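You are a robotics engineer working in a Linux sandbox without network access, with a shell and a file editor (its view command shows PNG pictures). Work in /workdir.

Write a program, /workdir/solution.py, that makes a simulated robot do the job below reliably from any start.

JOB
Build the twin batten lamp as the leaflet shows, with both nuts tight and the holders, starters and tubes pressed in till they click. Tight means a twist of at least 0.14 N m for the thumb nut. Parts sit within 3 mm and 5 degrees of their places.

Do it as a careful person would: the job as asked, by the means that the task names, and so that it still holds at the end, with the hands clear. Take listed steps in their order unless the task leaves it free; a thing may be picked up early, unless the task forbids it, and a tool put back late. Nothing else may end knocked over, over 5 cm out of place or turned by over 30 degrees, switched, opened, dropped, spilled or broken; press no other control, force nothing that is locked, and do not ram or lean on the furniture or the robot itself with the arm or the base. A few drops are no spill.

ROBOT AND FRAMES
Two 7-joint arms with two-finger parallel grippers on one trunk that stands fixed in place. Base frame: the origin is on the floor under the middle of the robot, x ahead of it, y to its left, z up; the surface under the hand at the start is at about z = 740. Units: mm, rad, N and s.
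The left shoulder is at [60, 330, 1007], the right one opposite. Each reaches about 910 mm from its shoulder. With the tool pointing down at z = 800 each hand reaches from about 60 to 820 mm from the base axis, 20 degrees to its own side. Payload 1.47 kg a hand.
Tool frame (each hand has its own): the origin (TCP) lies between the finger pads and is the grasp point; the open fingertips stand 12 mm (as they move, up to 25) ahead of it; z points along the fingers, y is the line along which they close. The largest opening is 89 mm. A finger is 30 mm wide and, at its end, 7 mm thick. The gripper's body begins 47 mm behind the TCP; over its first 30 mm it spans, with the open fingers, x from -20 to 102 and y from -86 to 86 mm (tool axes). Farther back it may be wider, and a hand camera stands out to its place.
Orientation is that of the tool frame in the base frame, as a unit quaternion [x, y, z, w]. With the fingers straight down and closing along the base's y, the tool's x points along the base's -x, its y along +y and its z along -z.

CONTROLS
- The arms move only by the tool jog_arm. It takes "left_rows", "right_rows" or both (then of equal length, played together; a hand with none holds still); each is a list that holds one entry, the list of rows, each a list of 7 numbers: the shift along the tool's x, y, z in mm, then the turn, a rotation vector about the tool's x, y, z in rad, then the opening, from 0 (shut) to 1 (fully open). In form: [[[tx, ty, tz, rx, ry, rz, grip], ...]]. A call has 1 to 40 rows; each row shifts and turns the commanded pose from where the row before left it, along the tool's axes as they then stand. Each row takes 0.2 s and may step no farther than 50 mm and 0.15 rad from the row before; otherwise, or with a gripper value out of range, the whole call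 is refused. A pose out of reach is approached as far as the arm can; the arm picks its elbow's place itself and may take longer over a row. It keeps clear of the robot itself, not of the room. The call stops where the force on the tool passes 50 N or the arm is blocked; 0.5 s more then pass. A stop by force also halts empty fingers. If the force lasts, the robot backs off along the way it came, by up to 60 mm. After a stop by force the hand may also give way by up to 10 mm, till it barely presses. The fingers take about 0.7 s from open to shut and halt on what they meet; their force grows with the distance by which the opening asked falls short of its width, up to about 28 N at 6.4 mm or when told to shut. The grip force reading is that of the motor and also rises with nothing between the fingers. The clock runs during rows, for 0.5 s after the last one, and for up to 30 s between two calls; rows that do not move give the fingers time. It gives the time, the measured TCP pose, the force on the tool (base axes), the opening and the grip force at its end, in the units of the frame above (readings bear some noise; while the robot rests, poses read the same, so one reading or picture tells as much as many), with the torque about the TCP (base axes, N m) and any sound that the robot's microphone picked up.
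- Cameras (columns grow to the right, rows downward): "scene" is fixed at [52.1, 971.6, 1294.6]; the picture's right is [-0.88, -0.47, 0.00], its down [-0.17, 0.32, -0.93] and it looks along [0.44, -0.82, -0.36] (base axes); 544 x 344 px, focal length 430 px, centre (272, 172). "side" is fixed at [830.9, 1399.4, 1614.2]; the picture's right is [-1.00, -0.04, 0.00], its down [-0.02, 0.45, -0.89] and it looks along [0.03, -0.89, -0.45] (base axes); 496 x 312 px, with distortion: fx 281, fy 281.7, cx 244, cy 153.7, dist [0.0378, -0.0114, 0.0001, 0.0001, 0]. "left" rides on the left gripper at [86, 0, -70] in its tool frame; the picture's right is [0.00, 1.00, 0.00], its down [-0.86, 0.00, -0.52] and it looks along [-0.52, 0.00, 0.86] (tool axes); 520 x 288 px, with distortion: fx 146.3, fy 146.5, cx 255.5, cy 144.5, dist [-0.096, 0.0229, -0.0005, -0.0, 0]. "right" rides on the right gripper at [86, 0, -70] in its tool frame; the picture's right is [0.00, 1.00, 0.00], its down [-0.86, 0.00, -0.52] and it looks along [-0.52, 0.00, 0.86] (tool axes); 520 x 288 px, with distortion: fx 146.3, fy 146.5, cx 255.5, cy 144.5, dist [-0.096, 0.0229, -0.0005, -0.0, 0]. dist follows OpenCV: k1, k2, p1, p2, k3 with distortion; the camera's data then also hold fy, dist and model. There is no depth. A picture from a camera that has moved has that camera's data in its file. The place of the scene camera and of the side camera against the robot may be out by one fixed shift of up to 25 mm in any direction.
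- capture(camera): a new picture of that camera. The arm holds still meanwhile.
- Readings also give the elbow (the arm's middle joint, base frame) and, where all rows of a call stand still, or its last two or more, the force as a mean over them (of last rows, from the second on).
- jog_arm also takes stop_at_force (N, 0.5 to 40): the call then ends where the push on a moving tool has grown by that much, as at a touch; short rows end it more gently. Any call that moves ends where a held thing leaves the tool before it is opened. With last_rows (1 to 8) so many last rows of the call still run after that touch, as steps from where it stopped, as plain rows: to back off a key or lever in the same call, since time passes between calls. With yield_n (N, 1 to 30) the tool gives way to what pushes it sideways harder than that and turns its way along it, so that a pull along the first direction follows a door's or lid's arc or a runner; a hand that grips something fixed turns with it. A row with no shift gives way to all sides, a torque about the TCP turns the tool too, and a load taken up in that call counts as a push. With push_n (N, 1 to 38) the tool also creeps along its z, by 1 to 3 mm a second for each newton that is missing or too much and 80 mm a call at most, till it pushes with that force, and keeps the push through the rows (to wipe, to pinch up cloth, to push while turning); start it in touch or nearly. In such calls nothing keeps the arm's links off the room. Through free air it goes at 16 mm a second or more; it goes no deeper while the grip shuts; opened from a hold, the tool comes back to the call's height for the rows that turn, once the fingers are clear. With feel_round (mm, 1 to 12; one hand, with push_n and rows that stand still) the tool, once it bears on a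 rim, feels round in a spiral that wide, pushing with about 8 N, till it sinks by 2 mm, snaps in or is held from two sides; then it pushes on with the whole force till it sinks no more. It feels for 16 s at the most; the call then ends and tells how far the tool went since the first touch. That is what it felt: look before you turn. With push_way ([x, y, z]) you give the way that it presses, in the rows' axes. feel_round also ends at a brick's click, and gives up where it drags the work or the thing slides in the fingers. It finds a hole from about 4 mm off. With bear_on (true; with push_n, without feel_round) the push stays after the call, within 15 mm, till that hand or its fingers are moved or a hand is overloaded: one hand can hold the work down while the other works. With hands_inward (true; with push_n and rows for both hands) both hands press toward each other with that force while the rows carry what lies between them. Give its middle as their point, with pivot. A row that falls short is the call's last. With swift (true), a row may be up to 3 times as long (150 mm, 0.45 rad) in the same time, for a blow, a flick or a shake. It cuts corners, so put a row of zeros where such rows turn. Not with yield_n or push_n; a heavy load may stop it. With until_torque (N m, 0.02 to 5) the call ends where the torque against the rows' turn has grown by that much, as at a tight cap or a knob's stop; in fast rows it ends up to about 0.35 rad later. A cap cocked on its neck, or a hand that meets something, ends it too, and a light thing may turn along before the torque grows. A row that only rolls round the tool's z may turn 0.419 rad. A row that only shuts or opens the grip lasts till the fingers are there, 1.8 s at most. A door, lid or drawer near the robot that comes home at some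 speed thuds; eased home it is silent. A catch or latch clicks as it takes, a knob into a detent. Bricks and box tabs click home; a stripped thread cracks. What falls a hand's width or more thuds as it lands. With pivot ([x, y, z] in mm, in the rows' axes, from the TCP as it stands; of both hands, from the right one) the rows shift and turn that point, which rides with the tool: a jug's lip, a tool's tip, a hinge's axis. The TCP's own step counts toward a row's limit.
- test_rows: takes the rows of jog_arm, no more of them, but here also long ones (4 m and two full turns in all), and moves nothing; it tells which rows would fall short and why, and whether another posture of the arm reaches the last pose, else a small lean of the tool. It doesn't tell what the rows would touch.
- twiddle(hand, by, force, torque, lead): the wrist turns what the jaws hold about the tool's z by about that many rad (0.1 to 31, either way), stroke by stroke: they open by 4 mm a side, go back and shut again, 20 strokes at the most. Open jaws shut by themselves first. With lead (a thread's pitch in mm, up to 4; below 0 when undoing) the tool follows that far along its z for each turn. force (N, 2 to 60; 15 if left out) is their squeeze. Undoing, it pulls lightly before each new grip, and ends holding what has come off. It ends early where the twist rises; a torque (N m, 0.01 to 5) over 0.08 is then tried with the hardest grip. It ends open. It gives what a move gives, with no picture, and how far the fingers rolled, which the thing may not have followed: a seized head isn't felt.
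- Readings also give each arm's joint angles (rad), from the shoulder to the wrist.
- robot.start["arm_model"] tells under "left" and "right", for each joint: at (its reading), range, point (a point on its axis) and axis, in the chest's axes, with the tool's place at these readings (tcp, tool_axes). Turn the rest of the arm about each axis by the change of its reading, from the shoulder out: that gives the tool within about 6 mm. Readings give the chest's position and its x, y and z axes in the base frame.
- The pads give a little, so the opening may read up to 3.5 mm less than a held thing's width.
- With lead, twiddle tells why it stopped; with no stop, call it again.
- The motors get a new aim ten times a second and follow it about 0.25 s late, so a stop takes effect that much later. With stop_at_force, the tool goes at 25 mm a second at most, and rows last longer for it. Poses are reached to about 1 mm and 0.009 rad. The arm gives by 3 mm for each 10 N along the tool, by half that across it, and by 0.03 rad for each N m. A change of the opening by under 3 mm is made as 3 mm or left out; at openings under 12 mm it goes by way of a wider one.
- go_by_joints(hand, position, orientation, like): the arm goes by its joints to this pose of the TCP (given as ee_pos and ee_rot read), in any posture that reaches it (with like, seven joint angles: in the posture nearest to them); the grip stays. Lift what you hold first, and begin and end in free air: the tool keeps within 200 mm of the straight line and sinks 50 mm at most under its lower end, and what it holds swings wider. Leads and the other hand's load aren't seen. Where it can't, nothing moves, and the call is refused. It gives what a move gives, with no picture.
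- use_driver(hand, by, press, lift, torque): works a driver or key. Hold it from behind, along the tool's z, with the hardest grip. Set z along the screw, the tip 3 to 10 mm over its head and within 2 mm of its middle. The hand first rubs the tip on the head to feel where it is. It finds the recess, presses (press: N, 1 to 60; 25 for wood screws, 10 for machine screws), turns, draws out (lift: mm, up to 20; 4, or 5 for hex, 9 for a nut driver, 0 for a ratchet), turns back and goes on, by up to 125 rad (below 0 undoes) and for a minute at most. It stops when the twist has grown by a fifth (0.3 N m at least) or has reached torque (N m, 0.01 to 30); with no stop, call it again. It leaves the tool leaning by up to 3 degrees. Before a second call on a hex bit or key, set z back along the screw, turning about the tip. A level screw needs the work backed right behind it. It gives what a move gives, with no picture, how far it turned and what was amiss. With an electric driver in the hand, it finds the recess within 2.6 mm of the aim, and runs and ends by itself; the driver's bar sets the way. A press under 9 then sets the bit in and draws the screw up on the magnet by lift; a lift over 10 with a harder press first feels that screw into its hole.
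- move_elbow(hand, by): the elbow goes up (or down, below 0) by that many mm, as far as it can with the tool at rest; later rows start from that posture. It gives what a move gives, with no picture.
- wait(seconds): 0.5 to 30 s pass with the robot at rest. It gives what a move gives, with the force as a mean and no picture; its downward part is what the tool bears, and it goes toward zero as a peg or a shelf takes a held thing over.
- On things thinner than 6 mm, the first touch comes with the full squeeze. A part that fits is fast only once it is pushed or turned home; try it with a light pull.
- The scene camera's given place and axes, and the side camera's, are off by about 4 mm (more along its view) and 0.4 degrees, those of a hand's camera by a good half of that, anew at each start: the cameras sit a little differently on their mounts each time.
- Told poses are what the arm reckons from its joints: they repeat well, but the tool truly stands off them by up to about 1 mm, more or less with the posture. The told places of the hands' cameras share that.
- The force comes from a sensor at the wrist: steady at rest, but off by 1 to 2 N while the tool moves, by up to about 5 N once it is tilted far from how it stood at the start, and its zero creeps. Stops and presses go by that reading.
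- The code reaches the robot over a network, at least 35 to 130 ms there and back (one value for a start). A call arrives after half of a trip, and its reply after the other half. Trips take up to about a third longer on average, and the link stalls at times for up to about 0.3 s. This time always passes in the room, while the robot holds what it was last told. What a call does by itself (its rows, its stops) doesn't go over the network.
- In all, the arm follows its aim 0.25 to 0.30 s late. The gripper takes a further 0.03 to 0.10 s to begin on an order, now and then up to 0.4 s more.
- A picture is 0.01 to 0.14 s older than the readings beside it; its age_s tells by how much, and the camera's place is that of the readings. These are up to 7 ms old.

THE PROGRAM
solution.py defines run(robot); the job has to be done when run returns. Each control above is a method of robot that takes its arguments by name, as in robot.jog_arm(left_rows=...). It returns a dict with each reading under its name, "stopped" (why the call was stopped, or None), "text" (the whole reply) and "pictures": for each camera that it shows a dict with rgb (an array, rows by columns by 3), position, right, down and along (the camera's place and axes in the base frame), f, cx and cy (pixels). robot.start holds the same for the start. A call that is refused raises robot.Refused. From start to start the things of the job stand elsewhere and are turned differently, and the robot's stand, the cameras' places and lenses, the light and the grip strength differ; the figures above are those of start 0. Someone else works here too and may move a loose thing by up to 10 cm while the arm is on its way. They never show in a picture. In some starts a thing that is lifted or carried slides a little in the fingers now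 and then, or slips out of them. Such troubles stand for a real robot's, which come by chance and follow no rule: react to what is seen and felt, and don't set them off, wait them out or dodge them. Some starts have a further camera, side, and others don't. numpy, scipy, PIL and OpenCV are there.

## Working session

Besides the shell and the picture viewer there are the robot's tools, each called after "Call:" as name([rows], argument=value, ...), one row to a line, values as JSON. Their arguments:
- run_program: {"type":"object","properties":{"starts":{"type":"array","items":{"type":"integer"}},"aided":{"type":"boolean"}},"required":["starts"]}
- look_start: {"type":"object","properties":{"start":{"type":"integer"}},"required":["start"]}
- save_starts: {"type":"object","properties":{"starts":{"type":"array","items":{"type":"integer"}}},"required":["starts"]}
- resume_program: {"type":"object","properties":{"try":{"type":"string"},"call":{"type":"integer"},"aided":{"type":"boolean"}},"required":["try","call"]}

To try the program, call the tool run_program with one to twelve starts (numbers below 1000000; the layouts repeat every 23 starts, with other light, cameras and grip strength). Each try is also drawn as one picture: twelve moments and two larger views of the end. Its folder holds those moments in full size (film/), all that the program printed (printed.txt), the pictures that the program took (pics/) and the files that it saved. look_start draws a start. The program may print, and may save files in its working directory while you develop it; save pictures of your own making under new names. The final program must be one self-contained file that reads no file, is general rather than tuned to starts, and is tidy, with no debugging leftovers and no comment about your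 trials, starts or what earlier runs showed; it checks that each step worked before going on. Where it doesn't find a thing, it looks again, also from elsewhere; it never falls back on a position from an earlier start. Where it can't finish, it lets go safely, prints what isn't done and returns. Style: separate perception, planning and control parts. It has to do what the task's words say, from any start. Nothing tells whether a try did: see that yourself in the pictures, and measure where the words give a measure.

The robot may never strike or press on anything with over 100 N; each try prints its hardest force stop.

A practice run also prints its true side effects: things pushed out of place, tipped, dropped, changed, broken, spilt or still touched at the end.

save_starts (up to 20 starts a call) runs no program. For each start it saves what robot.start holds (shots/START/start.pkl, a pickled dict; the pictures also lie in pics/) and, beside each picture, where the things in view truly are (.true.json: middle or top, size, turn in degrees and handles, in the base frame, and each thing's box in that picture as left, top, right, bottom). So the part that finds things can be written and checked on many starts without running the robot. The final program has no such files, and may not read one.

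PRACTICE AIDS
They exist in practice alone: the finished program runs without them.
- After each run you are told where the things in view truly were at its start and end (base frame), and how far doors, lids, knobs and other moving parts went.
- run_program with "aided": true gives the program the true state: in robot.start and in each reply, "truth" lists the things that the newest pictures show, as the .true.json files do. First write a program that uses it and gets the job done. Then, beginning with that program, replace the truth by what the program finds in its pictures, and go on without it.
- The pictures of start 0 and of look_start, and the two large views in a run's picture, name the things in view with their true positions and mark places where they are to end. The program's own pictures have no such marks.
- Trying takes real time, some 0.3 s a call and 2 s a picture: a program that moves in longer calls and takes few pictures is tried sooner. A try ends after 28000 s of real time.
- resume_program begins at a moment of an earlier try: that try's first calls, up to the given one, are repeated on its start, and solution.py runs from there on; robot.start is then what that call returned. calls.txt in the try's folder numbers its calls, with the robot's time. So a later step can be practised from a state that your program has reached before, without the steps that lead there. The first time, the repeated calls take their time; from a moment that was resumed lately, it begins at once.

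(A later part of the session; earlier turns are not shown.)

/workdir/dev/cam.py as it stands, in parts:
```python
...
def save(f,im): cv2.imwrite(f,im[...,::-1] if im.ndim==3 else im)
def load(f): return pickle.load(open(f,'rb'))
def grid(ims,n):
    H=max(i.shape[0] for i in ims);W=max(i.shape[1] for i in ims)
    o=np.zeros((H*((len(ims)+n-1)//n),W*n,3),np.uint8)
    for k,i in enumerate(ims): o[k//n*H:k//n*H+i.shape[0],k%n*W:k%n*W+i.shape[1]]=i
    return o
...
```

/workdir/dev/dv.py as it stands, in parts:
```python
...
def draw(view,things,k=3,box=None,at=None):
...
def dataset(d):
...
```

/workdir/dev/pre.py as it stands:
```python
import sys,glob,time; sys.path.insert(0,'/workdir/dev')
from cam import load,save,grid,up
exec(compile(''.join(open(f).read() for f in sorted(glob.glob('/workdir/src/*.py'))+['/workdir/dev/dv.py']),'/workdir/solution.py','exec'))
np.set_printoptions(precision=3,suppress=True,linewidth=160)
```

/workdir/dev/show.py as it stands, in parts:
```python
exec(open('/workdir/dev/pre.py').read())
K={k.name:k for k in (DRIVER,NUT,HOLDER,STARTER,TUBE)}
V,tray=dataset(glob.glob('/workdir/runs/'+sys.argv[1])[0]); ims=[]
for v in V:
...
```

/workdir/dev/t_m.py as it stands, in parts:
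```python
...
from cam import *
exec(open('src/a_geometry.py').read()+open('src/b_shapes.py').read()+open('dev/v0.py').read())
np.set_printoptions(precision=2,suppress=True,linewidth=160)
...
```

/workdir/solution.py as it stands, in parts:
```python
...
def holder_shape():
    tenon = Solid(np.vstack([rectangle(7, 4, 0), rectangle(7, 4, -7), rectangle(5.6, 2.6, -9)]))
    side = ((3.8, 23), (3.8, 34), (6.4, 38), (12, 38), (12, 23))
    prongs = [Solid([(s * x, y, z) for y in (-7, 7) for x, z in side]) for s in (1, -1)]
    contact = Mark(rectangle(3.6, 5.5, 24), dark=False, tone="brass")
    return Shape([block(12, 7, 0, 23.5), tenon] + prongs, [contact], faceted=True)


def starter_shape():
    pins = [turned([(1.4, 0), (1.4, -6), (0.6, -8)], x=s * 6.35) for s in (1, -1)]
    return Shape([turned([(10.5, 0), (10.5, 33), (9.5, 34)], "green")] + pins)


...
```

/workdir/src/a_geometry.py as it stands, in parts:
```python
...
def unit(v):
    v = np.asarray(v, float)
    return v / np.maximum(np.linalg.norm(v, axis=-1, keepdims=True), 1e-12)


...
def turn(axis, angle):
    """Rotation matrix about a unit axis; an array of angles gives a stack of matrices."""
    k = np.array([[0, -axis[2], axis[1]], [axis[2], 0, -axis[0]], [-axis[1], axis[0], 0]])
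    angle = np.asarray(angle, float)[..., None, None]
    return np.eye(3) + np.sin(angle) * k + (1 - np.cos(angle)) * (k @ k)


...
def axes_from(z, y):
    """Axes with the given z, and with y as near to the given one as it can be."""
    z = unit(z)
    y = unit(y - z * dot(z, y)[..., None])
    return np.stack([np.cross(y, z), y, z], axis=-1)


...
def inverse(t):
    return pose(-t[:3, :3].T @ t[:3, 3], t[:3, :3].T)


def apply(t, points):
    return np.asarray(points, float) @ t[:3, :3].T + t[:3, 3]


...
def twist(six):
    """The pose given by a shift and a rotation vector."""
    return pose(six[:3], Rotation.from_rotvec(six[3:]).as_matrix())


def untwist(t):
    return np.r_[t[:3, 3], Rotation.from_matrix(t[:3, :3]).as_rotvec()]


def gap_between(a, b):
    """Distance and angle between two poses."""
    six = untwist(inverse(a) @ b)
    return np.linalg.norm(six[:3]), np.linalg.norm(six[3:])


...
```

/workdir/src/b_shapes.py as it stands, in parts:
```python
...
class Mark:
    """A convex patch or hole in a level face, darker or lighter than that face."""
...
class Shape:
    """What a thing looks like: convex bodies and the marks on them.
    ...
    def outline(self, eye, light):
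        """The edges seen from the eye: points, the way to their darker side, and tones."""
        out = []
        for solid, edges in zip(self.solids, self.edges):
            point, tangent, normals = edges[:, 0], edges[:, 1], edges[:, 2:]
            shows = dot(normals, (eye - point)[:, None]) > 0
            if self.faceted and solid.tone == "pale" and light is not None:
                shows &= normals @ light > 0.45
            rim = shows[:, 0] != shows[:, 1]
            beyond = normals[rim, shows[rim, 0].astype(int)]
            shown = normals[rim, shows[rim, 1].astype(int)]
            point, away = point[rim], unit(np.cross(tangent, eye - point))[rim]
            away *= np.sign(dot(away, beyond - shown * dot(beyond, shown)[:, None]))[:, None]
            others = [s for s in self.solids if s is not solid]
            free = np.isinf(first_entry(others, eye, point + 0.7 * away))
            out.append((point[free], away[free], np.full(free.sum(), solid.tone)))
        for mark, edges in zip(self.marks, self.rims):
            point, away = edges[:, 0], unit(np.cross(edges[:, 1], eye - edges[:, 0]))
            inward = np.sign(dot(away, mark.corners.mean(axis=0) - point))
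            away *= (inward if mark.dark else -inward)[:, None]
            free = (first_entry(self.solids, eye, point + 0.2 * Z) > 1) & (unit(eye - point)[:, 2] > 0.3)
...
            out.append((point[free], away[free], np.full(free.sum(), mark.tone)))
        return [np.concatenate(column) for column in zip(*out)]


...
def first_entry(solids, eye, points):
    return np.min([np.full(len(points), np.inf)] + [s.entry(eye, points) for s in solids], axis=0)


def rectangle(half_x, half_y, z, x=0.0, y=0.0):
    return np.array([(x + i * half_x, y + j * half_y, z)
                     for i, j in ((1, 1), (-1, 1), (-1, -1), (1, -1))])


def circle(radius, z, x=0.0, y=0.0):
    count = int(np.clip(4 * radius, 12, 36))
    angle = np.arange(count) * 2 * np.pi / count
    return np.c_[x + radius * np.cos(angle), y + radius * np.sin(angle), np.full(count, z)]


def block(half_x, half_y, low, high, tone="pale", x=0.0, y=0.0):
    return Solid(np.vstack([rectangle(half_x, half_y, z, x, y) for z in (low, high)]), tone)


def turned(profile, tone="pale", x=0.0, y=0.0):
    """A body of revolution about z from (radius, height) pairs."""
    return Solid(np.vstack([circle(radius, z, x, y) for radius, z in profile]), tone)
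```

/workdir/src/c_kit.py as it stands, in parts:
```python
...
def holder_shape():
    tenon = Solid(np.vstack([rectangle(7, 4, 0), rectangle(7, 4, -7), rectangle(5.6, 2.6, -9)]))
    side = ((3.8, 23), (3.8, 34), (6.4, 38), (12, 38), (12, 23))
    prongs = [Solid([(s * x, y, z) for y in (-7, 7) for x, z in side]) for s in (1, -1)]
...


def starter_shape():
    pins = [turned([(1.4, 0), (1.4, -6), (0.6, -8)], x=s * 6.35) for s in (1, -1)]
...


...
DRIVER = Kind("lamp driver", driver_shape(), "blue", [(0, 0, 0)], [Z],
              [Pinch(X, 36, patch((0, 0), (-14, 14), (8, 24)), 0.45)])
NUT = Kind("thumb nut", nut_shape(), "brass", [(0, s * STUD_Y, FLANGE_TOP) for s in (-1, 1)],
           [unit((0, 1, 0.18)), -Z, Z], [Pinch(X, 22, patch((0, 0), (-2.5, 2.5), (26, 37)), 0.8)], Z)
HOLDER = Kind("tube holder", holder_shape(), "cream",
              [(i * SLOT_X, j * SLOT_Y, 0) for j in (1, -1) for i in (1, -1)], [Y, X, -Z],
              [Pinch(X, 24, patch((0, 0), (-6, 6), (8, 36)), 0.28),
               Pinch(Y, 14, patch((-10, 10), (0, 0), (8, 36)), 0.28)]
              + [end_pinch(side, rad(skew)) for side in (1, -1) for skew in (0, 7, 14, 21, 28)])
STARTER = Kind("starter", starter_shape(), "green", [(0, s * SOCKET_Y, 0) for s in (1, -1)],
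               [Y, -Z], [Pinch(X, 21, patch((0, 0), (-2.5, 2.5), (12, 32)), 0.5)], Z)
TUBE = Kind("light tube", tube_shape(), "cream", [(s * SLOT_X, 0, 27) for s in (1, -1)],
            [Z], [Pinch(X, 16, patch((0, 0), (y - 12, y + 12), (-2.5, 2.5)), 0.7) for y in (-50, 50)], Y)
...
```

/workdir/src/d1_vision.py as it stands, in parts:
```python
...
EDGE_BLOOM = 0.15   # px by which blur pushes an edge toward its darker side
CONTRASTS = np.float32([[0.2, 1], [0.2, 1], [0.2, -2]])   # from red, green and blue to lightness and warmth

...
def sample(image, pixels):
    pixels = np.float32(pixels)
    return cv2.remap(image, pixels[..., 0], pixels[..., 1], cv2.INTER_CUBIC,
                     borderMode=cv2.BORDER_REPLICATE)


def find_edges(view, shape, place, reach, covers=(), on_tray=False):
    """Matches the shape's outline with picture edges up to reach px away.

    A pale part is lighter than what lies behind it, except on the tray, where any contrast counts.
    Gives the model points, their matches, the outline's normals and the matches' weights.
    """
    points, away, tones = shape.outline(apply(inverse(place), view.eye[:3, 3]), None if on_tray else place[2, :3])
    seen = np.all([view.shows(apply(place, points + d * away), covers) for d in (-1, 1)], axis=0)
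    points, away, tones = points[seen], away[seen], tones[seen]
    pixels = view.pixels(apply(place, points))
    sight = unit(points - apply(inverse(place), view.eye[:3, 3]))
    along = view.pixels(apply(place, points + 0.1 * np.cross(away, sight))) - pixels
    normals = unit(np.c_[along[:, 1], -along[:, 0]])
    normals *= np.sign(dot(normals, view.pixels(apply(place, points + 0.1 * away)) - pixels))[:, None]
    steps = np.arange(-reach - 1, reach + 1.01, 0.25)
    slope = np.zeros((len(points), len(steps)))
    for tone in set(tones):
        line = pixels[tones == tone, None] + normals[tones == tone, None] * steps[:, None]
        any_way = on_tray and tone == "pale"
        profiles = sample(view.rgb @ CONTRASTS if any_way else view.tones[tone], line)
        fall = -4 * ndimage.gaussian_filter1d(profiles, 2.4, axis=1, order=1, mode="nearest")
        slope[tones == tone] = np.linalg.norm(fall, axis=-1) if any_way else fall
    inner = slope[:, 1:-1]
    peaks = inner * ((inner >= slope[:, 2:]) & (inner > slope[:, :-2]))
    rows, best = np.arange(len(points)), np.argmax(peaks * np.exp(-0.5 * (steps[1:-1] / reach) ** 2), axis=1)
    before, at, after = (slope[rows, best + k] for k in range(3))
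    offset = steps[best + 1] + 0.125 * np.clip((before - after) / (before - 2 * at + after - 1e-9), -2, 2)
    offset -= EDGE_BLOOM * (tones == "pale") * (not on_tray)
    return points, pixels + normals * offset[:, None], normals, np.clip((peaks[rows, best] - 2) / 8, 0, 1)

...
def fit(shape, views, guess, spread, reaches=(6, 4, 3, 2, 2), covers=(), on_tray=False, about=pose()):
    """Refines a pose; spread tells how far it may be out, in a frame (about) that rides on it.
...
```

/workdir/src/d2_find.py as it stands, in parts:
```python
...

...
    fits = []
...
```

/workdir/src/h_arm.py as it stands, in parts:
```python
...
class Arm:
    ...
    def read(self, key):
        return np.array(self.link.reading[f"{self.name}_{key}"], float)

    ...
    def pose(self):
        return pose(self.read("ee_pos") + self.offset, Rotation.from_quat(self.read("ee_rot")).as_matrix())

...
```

View /tmp/a.png

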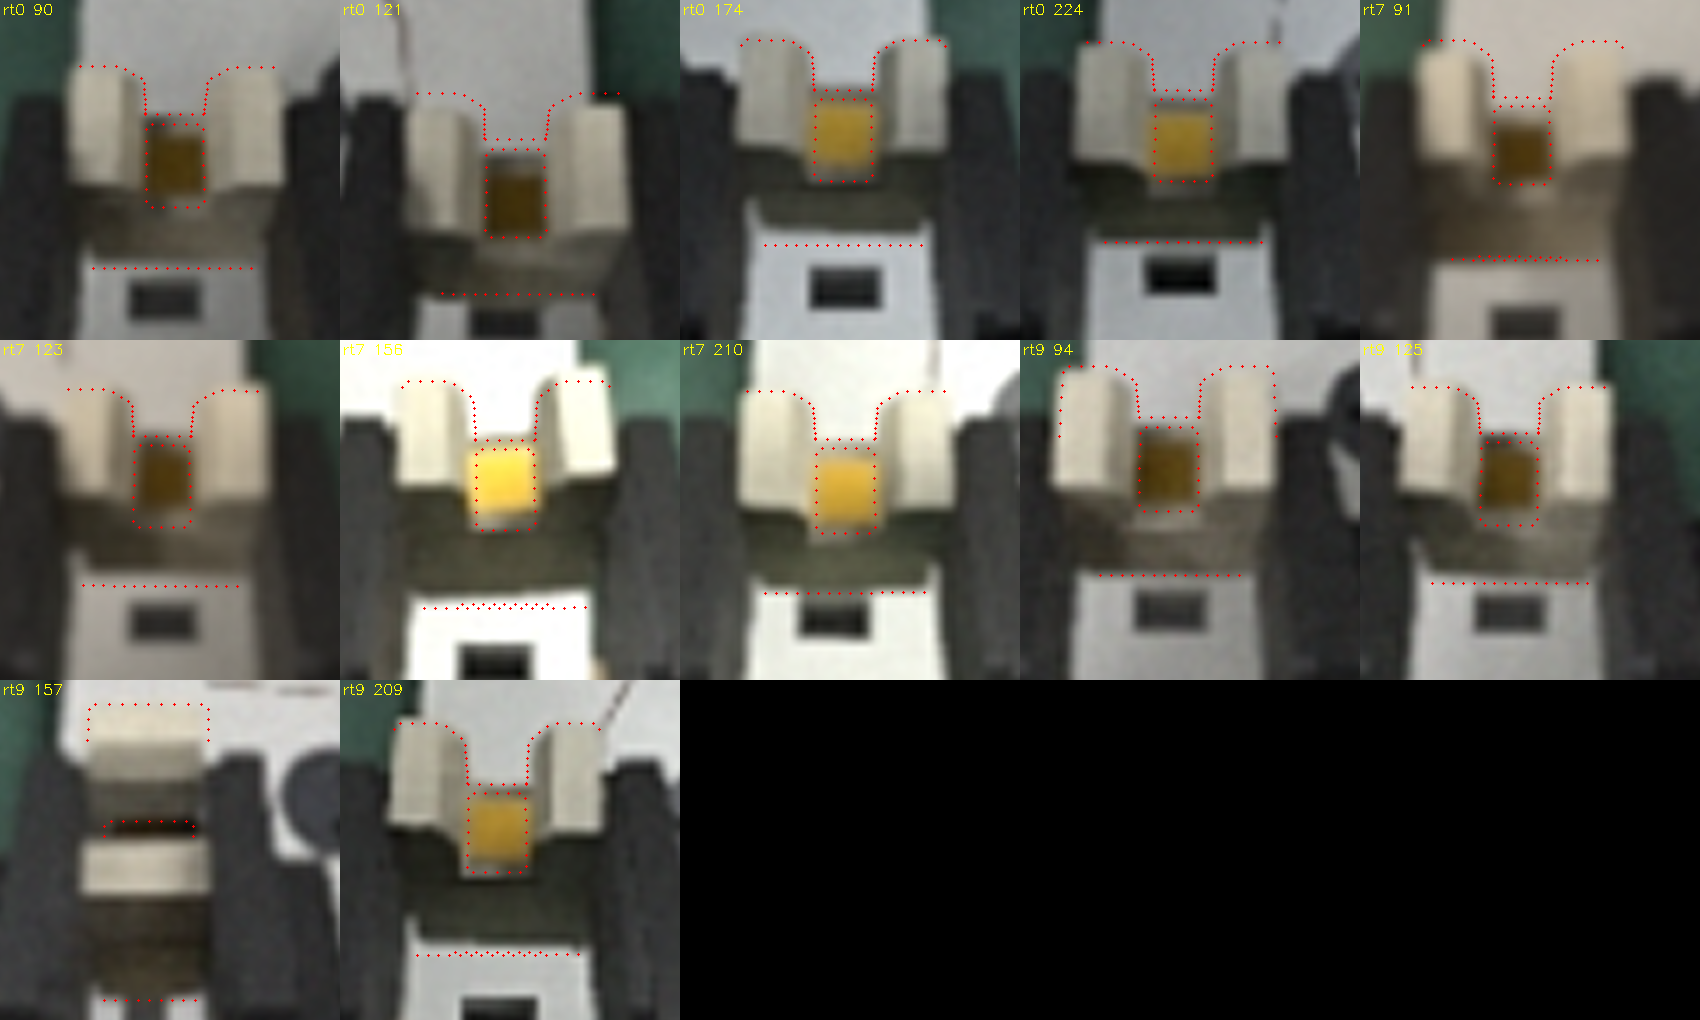

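```bash
cd /workdir && python - <<'EOF'
import re
p='src/c_kit.py'; s=open(p).read()
s=s.replace('''    contact = Mark(rectangle(3.6, 5.5, 24), dark=False, tone="brass")
    return Shape([block(12, 7, 0, 23.5), tenon] + prongs, [contact], faceted=True)
''','''    tops = [Mark(rectangle(2.8, 7, 38, x=s * 9.2), dark=False) for s in (1, -1)]
    contact = Mark(rectangle(3.7, 4.2, 24), dark=False, tone="brass")
    return Shape([block(12, 7, 0, 23.5), tenon] + prongs, tops + [contact], faceted=True)
''')
s=s.replace('''    return Shape([turned([(10.5, 0), (10.5, 33), (9.5, 34)], "green")] + pins)
''','''    line = Mark(rectangle(8, 1.3, 34), tone="green")
    return Shape([turned([(10.5, 0), (10.5, 33), (9.5, 34)], "green")] + pins, [line])
''')
open(p,'w').write(s)
p='src/b_shapes.py'; s=open(p).read()
s=s.replace('''            free = (first_entry(self.solids, eye, point + 0.2 * Z) > 1) & (unit(eye - point)[:, 2] > 0.3)
''','''            free = (first_entry(self.solids, eye, point + 0.2 * Z) > 1) & (unit(eye - point)[:, 2] > 0.3)
            free &= mark.tone != "pale" or light is None or light[2] > 0.45
''')
open(p,'w').write(s)
p='src/d2_find.py'; s=open(p).read()
s+='''

def gauge(kind, view, hold):
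    """The tool's pose in the frame of the part that it holds over the tray, and how well that is seen."""
    guess = view.tool @ inverse(hold)
    pads = pose(apply(hold, 18 * Z), axes_from(guess[2, :3], hold[:3, 1]))
    spread = (2, 0.5, 0.8, 0.015, 0.04, 0.3 if kind is STARTER else 0.04)
    fits = []
    for slide, tilt in itertools.product((0, -6, 6), (0, -0.2, 0.2)):
        start = guess @ pads @ pose(slide * X, turn(Y, tilt)) @ inverse(pads)
        place, score = fit(kind.shape, [view], start, spread, (4, 3, 2, 2), on_tray=True, about=pads)
        distance, angle = gap_between(guess @ pads, place @ pads)
        fits.append((score - 0.005 * distance - 0.2 * angle, place))
    score, place = max(fits, key=lambda result: result[0])
    return inverse(place) @ view.tool, score
'''
open(p,'w').write(s)
EOF
cat > dev/t_hand.py <<'EOF'
exec(open('/workdir/dev/pre.py').read())
K={k.name:k for k in (DRIVER,NUT,HOLDER,STARTER,TUBE)}
ims=[]; rng=np.random.default_rng(0); n=0
np.set_printoptions(precision=2)
for d in sorted(glob.glob('/workdir/runs/'+sys.argv[1])):
  V,tray=dataset(d)
  for v in V:
    if v.tag[0]=='hover' and any(a in v.tag[1] for a in sys.argv[2].split(',')):
        n+=1
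        if (n-1)%int(sys.argv[3]): continue
        k=K[v.tag[1]]; hold=v.tag[2]; h,s=gauge(k,v,hold); T=v.tool@inverse(h); e=[]
        for i in range(4):
            P=pose(18*Z); h2,s2=gauge(k,v,hold@P@twist(rng.uniform(-1,1,6)*[3,0,5,0,.2,0])@inverse(P)); e.append(np.linalg.norm((v.tool@inverse(h2)-T)[:2,3]))
        print(d[-3:],v.n,k.name[-6:],'%.2f'%s,untwist(hold@inverse(h))*[1,1,1,57,57,57],np.array(e))
        im=draw(v,[(k.shape,T,1)],k=7 if k not in(TUBE,DRIVER) else 2,box=170,at=(257,171 if k not in (TUBE,DRIVER) else 150)); cv2.putText(im,'%s %d'%(d[-3:],v.n),(2,14),0,.5,(255,255,0),1); ims.append(im)
save('/tmp/a.png',grid(ims[:20],5))
EOF
OMP_NUM_THREADS=1 python dev/t_hand.py '013*' holder,starter 2;  tail -3 /tmp/plan.txt
```

```text
rt0 90 holder 0.77 [ 0.24 -0.7   0.01 -1.37 -0.14  0.17] [0.98 0.14 0.43 0.18]
rt0 121 holder 0.66 [ 0.25  1.43 -0.09 -0.17  0.01  0.81] [1.17 0.67 1.06 0.69]
rt0 174 holder 0.77 [-0.03 -1.69  0.19 -2.02  0.09 -1.1 ] [0.6  0.08 0.52 0.31]
rt0 224 holder 0.73 [ 0.24  0.11  0.15 -0.74 -0.15  0.08] [0.16 0.16 0.45 1.02]
rt0 257 tarter 0.68 [-0.6  -3.46  0.66 -6.82  0.24 -7.82] [10.59  0.12  0.3   0.98]
rt0 307 tarter 0.78 [ -1.37  -7.3    1.04 -11.58   2.22   0.23] [1.34 0.4  0.62 1.26]
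rt7 91 holder 0.61 [ 0.18  0.8  -0.23 -0.47 -0.13  1.28] [0.69 0.11 0.31 0.06]
rt7 123 holder 0.62 [ 0.07 -1.7  -0.27 -1.17 -0.02 -0.34] [0.67 0.37 0.97 0.24]
rt7 156 holder 0.78 [ 0.17 -1.55 -0.24 -0.11  0.12  2.48] [0.81 1.06 0.58 0.31]
rt7 210 holder 0.81 [-0.07 -0.44 -0.07 -0.77  0.11 -0.59] [0.09 0.85 0.07 0.18]
rt7 263 tarter -0.00 [-0.    0.   -0.   -0.   -0.   -0.01] [3.65 4.14 5.32 5.66]
rt9 94 holder 0.77 [ 0.29 -0.08  0.25 -0.95  0.09  0.21] [0.16 0.64 0.11 0.1 ]
rt9 125 holder 0.79 [-0.01 -0.74  0.01  0.    0.14 -1.79] [0.25 0.31 1.1  0.67]
rt9 157 holder 0.73 [-0.36 -0.29 -0.09  0.19 -0.13  1.21] [0.09 0.48 0.95 0.94]
rt9 209 holder 0.82 [-0.19 -1.07  0.   -1.24  0.18 -1.79] [1.01 0.55 0.76 0.73]
rt9 242 tarter 0.62 [  0.21  -6.77   0.99 -12.16  -1.21  -4.32] [0.84 1.85 1.38 2.16]
rt9 276 tarter 0.63 [-0.49  0.12  0.04 -0.24 -0.43  2.37] [ 3.12  3.39 16.21 14.49]
20 | l0/0:0.2 | l12/71:0.7 l15/75:4.2 | l18/71:2.7 l24/65:2.1 [r0/0:1.4 w47/65 @-190,0] r29/60:2.0 [r0/2:2.0 w49/67 @-190,0] r29/60:2.1 | [r6/4:0.4 w21/39 @-190,0] l42/48:1.9 [r14/15:2.0 w21/39 @-190,0] r42/47:1.9 | l17/17:0.4 l17/10:1.2 18s
21 | l0/0:0.2 | l18/62:0.1 l18/60:0.7 | r24/66:2.2 l24/66:2.3 [r0/0:2.3 w50/68 @-190,0] l23/65:2.0 [r0/0:2.0 w49/67 @-190,0] r29/60:2.1 | r36/51:2.0 [r0/0:0.2 w21/39 @-190,0] l42/48:1.9 | l15/14:0.3 l17/17:0.8 15s
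22 | l0/0:0.2 | l11/68:0.3 l18/53:0.7 | r36/53:2.9 l24/65:2.2 l24/64:1.9 r30/58:2.2 | [r0/0:0.1 w21/39 @-190,0] r42/48:1.9 [r0/2:0.2 w21/39 @-190,0] l42/48:1.9 | l17/17:0.4 l17/9:1.2 15s
```

View /tmp/a.png

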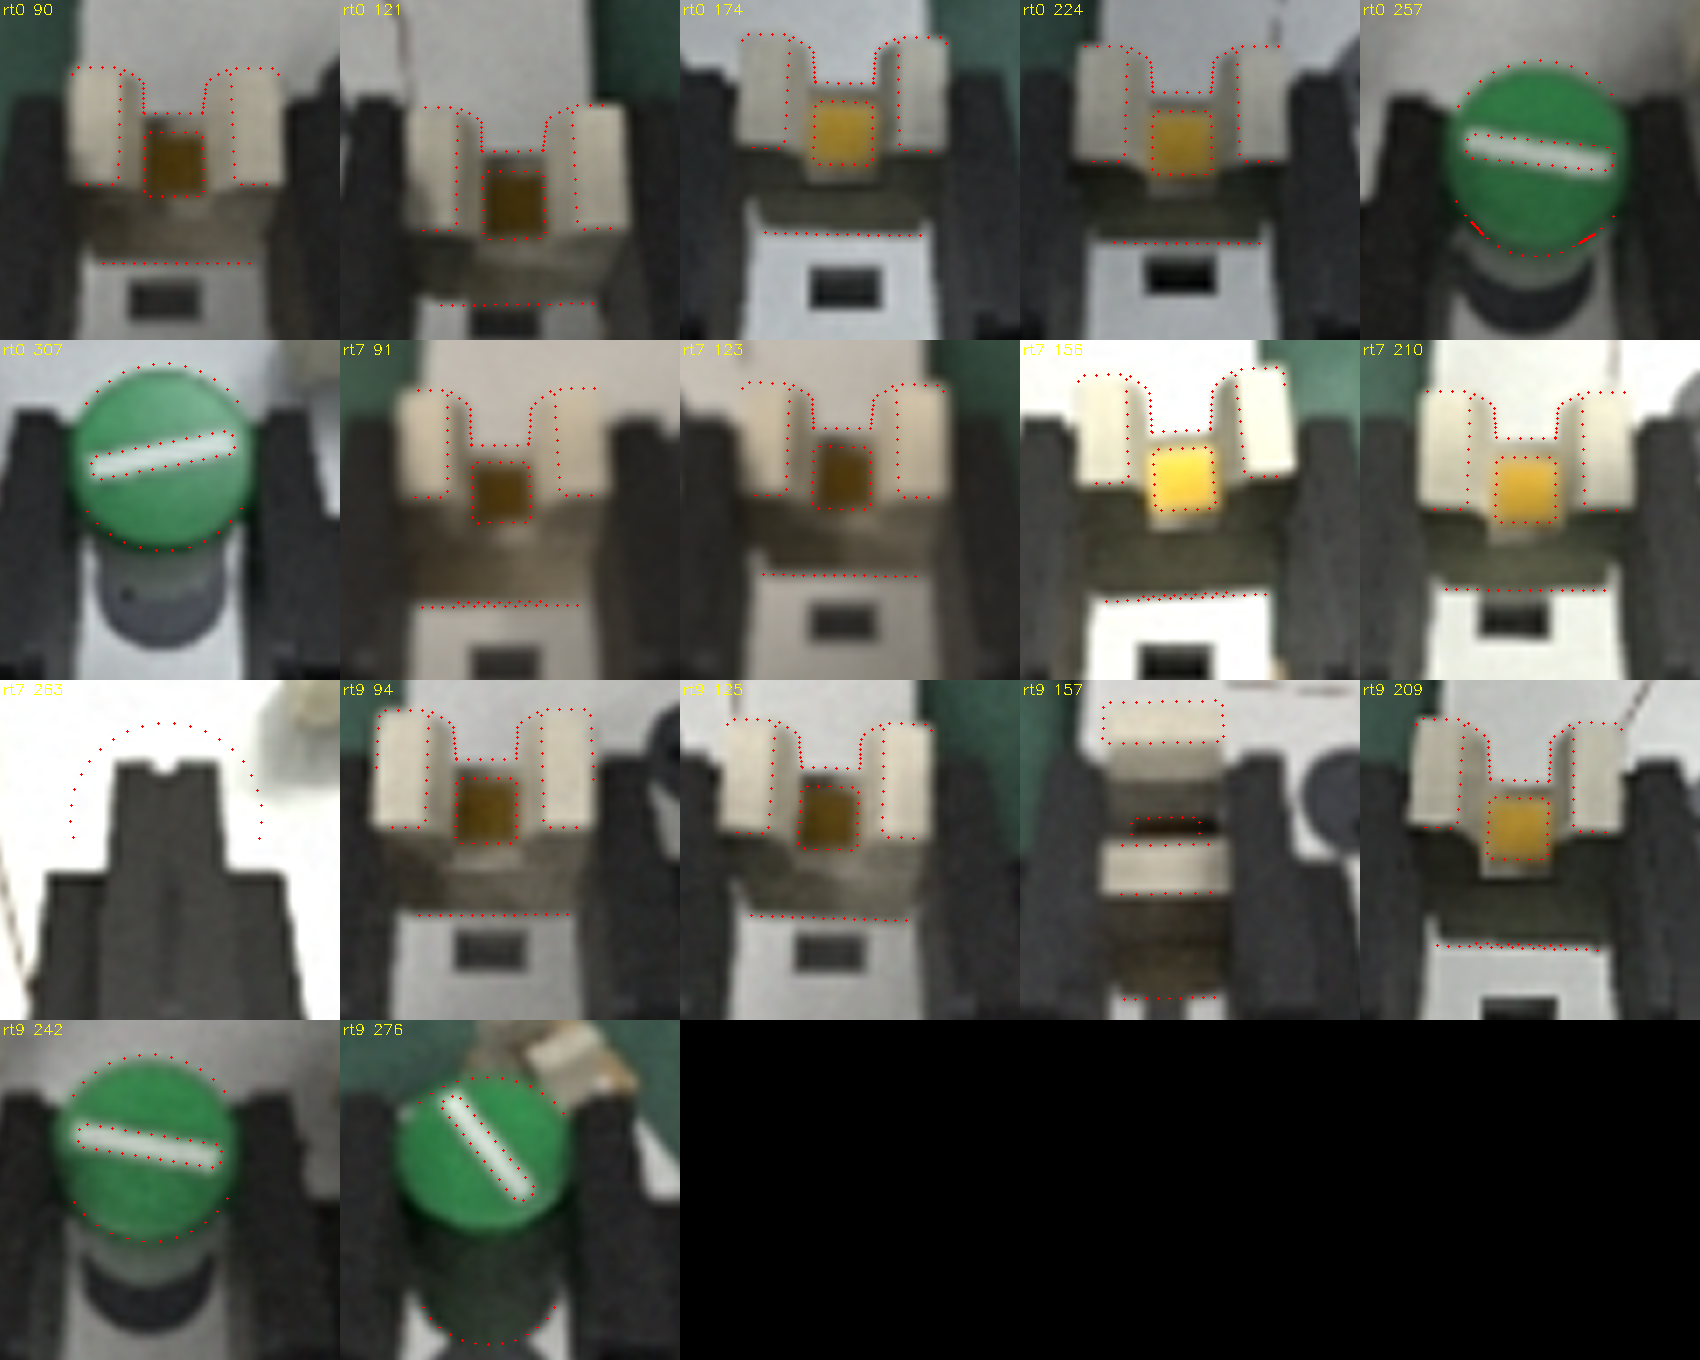

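```bash
cd /workdir && python - <<'EOF'
p='src/c_kit.py'; s=open(p).read()
s=s.replace('''    line = Mark(rectangle(8, 1.3, 34), tone="green")
    return Shape([turned([(10.5, 0), (10.5, 33), (9.5, 34)], "green")] + pins, [line])
''','''    top, line = Mark(circle(10, 34), dark=False), Mark(rectangle(8, 1.3, 34), tone="green")
    return Shape([turned([(10.5, 0), (10.5, 33), (9.5, 34)], "green")] + pins, [top, line])
''')
open(p,'w').write(s)
p='src/d1_vision.py'; s=open(p).read()
s=s.replace('''CONTRASTS = np.float32([[0.2, 1], [0.2, 1], [0.2, -2]])   # from red, green and blue to lightness and warmth''',
'''CONTRASTS = np.float32([[0.2, 0.2, 0.2], [0.7, 0.7, -1.4]]).T    # from red, green and blue to lightness and warmth''')
s=s.replace('''        any_way = on_tray and tone == "pale"
        profiles = sample(view.rgb @ CONTRASTS if any_way else view.tones[tone], line)''','''        profiles = sample(view.rgb @ CONTRASTS if on_tray else view.tones[tone], line)''')
s=s.replace("if any_way else fall","if on_tray else fall")
s=s.replace("A pale part is lighter than what lies behind it, except on the tray, where any contrast counts.","A part stands out by its tone, except against the white tray, where any contrast counts.")
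open(p,'w').write(s)
EOF
OMP_NUM_THREADS=1 python dev/t_hand.py '013*' holder,starter,tube 2; grep -n "twiddle" -A12 runs/007_start0/printed.txt | cut -c1-260 | head -60; cat dev/e4.py | tail -32
```

```text
rt0 90 holder 0.77 [ 0.16 -0.68  0.06 -1.36 -0.04  0.2 ] [0.64 0.13 0.42 0.17]
rt0 121 holder 0.71 [ 0.13  1.42 -0.09 -0.18  0.15  0.86] [1.17 0.72 0.99 0.67]
rt0 174 holder 0.78 [-0.03 -1.66  0.21 -2.01  0.11 -1.08] [0.56 0.07 0.53 0.31]
rt0 224 holder 0.71 [ 0.23  0.11  0.13 -0.74 -0.14  0.06] [0.17 0.17 0.46 1.02]
rt0 257 tarter 0.72 [-0.33  0.86  0.05  0.44  0.04 -9.57] [0.62 0.5  0.88 0.86]
rt0 307 tarter 0.81 [ 0.07 -0.26  0.39  0.47 -0.07  0.54] [2.84 7.82 5.91 2.33]
rt0 337 t tube 0.67 [ 0.05  0.06 -0.53 -0.49  0.01 -0.05] [0.32 1.98 2.77 0.26]
rt0 366 t tube 0.60 [-0.06 -0.03 -0.03  0.08  0.   -0.01] [2.4  2.54 2.02 0.43]
rt7 91 holder 0.67 [ 0.12  0.76 -0.19 -0.5  -0.08  1.2 ] [0.67 1.08 0.48 0.15]
rt7 123 holder 0.67 [-0.25 -1.72 -0.21 -1.14  0.28 -0.47] [0.07 1.13 0.2  0.2 ]
rt7 156 holder 0.78 [ 0.17 -1.38  0.18 -0.32  0.12  2.39] [0.36 1.06 0.85 0.14]
rt7 210 holder 0.81 [-0.07 -0.36 -0.12 -0.62  0.1  -0.56] [0.13 0.9  0.08 0.23]
rt7 263 tarter 0.26 [ -0.53  -2.58   1.4  -11.63   1.9   -0.79] [ 0.54  8.34 10.5   2.21]
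rt9 94 holder 0.79 [ 0.26 -0.06  0.33 -1.    0.12  0.16] [0.27 0.33 0.8  0.53]
rt9 125 holder 0.83 [ 0.01 -0.76  0.06 -0.01  0.15 -1.82] [0.71 0.11 0.61 0.59]
rt9 157 holder 0.78 [-0.34 -0.28 -0.11  0.21 -0.16  1.13] [0.54 0.35 0.89 0.92]
rt9 209 holder 0.81 [-0.2  -1.05  0.02 -1.17  0.19 -1.72] [0.87 0.76 0.49 0.45]
rt9 242 tarter 0.86 [-0.03  0.36  0.24 -0.11  0.07 -4.42] [0.79 0.17 0.38 8.  ]
rt9 276 tarter 0.65 [-0.07  0.01  0.16 -0.46 -0.36  1.64] [0.06 0.8  0.44 0.1 ]
rt9 306 t tube 0.46 [-0.86 -0.07  0.06 -0.19  0.05  0.5 ] [4.71 1.09 0.45 1.76]
rt9 335 t tube 0.72 [-0.33  0.34  0.66 -0.61 -0.01 -0.15] [0.04 1.29 0.29 0.2 ]
    b.by(h,[0,0,60],step=15); b.show(h,'lift')
    goal=tray if (H[:3,1]@X)>0 else tray@pose(axes=turn(Z,np.pi))
    b.go(h,shifted(goal,[0,0,50])@inverse(H))
    for i,z in enumerate((20,15)):
        b.move(h,shifted(goal,[0,0,z])@inverse(H),step=10); v=look(b,h,f'd{i+1}')
        P,s=fit(DRIVER,[v],v.tool@H,[2,2,1,.03,.03,.03]); print('inhand',untwist(inverse(H)@inverse(v.tool)@P),s); H=inverse(v.tool)@P
        T,s=fit(TRAY,[v],tray,[2,2,1,1e-5,1e-5,.01],covers=[(DRIVER.solids,P)]); print('tray',untwist(T),s); goal=T@inverse(tray)@goal; tray=T
        print('rel',untwist(inverse(goal)@P))
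    b.move(h,shifted(goal,[0,0,-3])@inverse(H),step=2,stop_at_force=6); b.show(h,'placed'); print('rel',untwist(inverse(goal)@b.pose(h)@H)); look(b,h,'d3')
    b.setgrip(h,55); b.show(h); b.by(h,[0,0,70]); look(b,h,'d4')
    # nut
    b.setgrip(h,60); b.go(h,viewpose([617,371,763],180,0,140,15)); v=look(b,h,'n0')
    N,s=fit(NUT,[v],lying([617,372,763],238,19,10),[5,.5,5,.01,.2,1e-5],pivot=(0,0,19)); print(N,s)
    a=rad(35); G=N@tipped([0,-8,31],axes_from([0,-np.cos(a),-np.sin(a)],X),22)
    if G[2,0]>0: G=G@pose(axes=turn(Z,np.pi))
    low=apply(G,rectangle(16,20,25))[:,2].min(); G=G@pose([0,0,(755.5-low)/G[2,2]]); print('G',low,inverse(N)@G@pose([0,0,25]))
    b.go(h,G@pose([0,0,-50])); b.setgrip(h,38); b.move(h,G,step=10,stop_at_force=10); b.show(h,'at'); b.setgrip(h,0); b.show(h,'shut')
    H=inverse(b.pose(h))@N
    b.by(h,[0,0,90],step=15); b.show(h,'lift'); look(b,h,'n1')
    goal=tray@pose([0,54,0]); z=(goal@inverse(H))[:3,2]; goal=goal@pose(axes=turn(Z,rad(-45)-np.arctan2(z[1],z[0])))
    b.go(h,shifted(goal,[0,0,70])@inverse(H))
    for i,z in enumerate((22,16)):
        b.move(h,shifted(goal,[0,0,z])@inverse(H),step=10); v=look(b,h,f'n{i+2}')
        P,s=fit(NUT,[v],v.tool@H,[1,1,1,.03,.03,1e-5],pivot=(0,0,30)); print('inhand',untwist(inverse(H)@inverse(v.tool)@P),s); H=inverse(v.tool)@P
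        T,s=fit(TRAY,[v],tray,[2,2,1,1e-5,1e-5,.01],covers=[(NUT.solids,P),(DRIVER.solids,tray)]); print('tray',untwist(T),s); goal=T@inverse(tray)@goal; tray=T
        print('rel',untwist(inverse(goal)@P))
    b.move(h,shifted(goal,[0,0,0])@inverse(H),step=1,stop_at_force=4); b.show(h,'placed'); print('rel',untwist(inverse(goal)@b.pose(h)@H)); look(b,h,'n4'); truth(b,h,'nut')
    b.setgrip(h,40); b.show(h); b.wait(2); truth(b,h,'nut'); b.by(h,[0,0,70]); look(b,h,'n5')
    b.go(h,tipped(apply(tray,[0,54,70]),pointing_down(rad(30)),22)); look(b,h,'n6'); b.by(h,[0,0,-33],step=5,stop_at_force=5); b.show(h)
    for i in range(4):
        b.last=robot.twiddle(hand=h,by=31,force=15,torque=0.2,lead=0.8); b.show(h,'tw'); truth(b,h,'nut')
    print('real',time.time()-t0)
```

```bash
cd /workdir && grep -n -i "tw\|placed\|nut" runs/007_start0/printed.txt | cut -c1-420 | tail -22; tail -8 runs/007_start0/calls.txt | cut -c1-250; python - <<'EOF'
import json
t=json.load(open('/workdir/shots/0/pics/000_scene.true.json')) if __import__('os').path.exists('/workdir/shots/0/pics/000_scene.true.json') else None
print(str(t)[:1500])
EOF
```

```text
18:placed t 42.6 p [545.6, 60.1, 798.6] F [-0.6, 0.6, 0.1] T [0.03, -0.03, -0.02] open 36.0 27.6 elb [303.0, 380.0, 1172.2] ("stopped in row 10 (left hand): the force on the tool changed by as much as was asked; the commanded pose now lies on the row's line, as far along as the tool got", ["stopped in row 10 (left hand): the force on the tool changed by as much as was asked; the commanded pose now lies on the row's l
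41:placed t 71.5 p [533.0, 127.5, 824.2] F [-1.1, -0.7, 0.1] T [0.11, -0.08, 0.11] open 20.3 27.5 elb [252.9, 488.0, 1169.0] ("stopped in row 11 (left hand): the force on the tool changed by as much as was asked; the commanded pose now lies on the row's line, as far along as the tool got", ["stopped in row 11 (left hand): the force on the tool changed by as much as was asked; the commanded pose now lies on the row's 
48:tw t 145.1 p [544.8, 115.2, 825.8] F [-0.4, 0.0, 0.2] T [-0.01, -0.06, 0.0] open 33.6 0.0 elb [302.9, 458.9, 1120.8] (None, ['fingers rolled: 20.071', 'strokes: 7']) {'fingers rolled': 20.071, 'strokes': 7}
50:tw t 223.1 p [544.8, 115.3, 824.1] F [-0.3, -0.5, 0.1] T [0.08, -0.05, -0.01] open 32.8 0.0 elb [287.9, 438.1, 1165.0] ('the twist at the wrist rose to the torque asked for', ['fingers rolled: 17.733', 'strokes: 8', 'stopped: the twist at the wrist rose to the torque asked for']) {'fingers rolled': 17.733, 'strokes': 8}
52:tw t 234.5 p [544.7, 115.2, 824.1] F [-0.3, -0.4, 0.1] T [0.06, -0.04, 0.0] open 31.6 0.2 elb [289.1, 438.9, 1162.9] ('the twist at the wrist rose to the torque asked for', ['fingers rolled: 0.017', 'strokes: 2', 'stopped: the twist at the wrist rose to the torque asked for']) {'fingers rolled': 0.017, 'strokes': 2}
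54:tw t 245.5 p [544.6, 115.0, 824.2] F [-0.3, -0.4, 0.0] T [0.07, -0.05, -0.01] open 31.6 0.1 elb [289.0, 439.1, 1162.0] ('the twist at the wrist rose to the torque asked for', ['fingers rolled: 0.017', 'strokes: 2', 'stopped: the twist at the wrist rose to the torque asked for']) {'fingers rolled': 0.017, 'strokes': 2}
51 145.1 s twiddle
52 145.2 s capture
53 223.1 s twiddle
54 223.2 s capture
55 234.5 s twiddle
56 234.6 s capture
57 245.5 s twiddle
58 245.7 s capture
{'time_s': 0.0, 'things': [{'name': 'lamp driver', 'centre': [416.0, 386.0, 764.0], 'size': [128.0, 36.0, 26.0], 'yaw': 149.0, 'tilt': 10, 'foot_top_z': [740.0, 788.0], 'box': [238, 292, 285, 343]}, {'name': 'thumb nut', 'centre': [584.0, 476.0, 764.0], 'size': [22.0, 22.0, 38.0], 'yaw': 110.0, 'tilt': 79, 'foot_top_z': [749.0, 778.0], 'box': [156, 301, 172, 323]}, {'name': 'thumb nut', 'centre': [620.0, 369.0, 764.0], 'size': [22.0, 22.0, 38.0], 'yaw': 58.0, 'tilt': 80, 'foot_top_z': [750.0, 778.0], 'box': [174, 270, 194, 285]}, {'name': 'tube holder', 'centre': [404.0, -128.0, 747.0], 'size': [14.0, 24.0, 47.0], 'yaw': 40.0, 'tilt': 90, 'foot_top_z': [740.0, 754.0], 'box': [343, 210, 361, 219]}, {'name': 'tube holder', 'centre': [441.0, -359.0, 761.0], 'size': [14.0, 24.0, 47.0], 'yaw': 124.0, 'tilt': 90, 'foot_top_z': [754.0, 768.0], 'box': [358, 177, 370, 186]}, {'name': 'tube holder', 'centre': [461.0, -311.0, 761.0], 'size': [14.0, 24.0, 47.0], 'yaw': 52.0, 'tilt': 90, 'foot_top_z': [754.0, 768.0], 'box': [346, 181, 361, 189]}, {'name': 'tube holder', 'centre': [421.0, -169.0, 747.0], 'size': [14.0, 24.0, 47.0], 'yaw': -89.0, 'tilt': 90, 'foot_top_z': [740.0, 754.0], 'box': [344, 204, 356, 213]}, {'name': 'starter', 'centre': [648.0, -281.0, 765.0], 'size': [21.0, 21.0, 42.0], 'yaw': -117.0, 'tilt':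 90, 'foot_top_z': [754.0, 775.0], 'box': [293, 174, 304, 183]}, {'name': 'starter', 'centre': [686.0, -190.0, 765.0], 'size': [21.0, 21.0, 42.0], 'yaw': -141.0, 'tilt': 90, 
```

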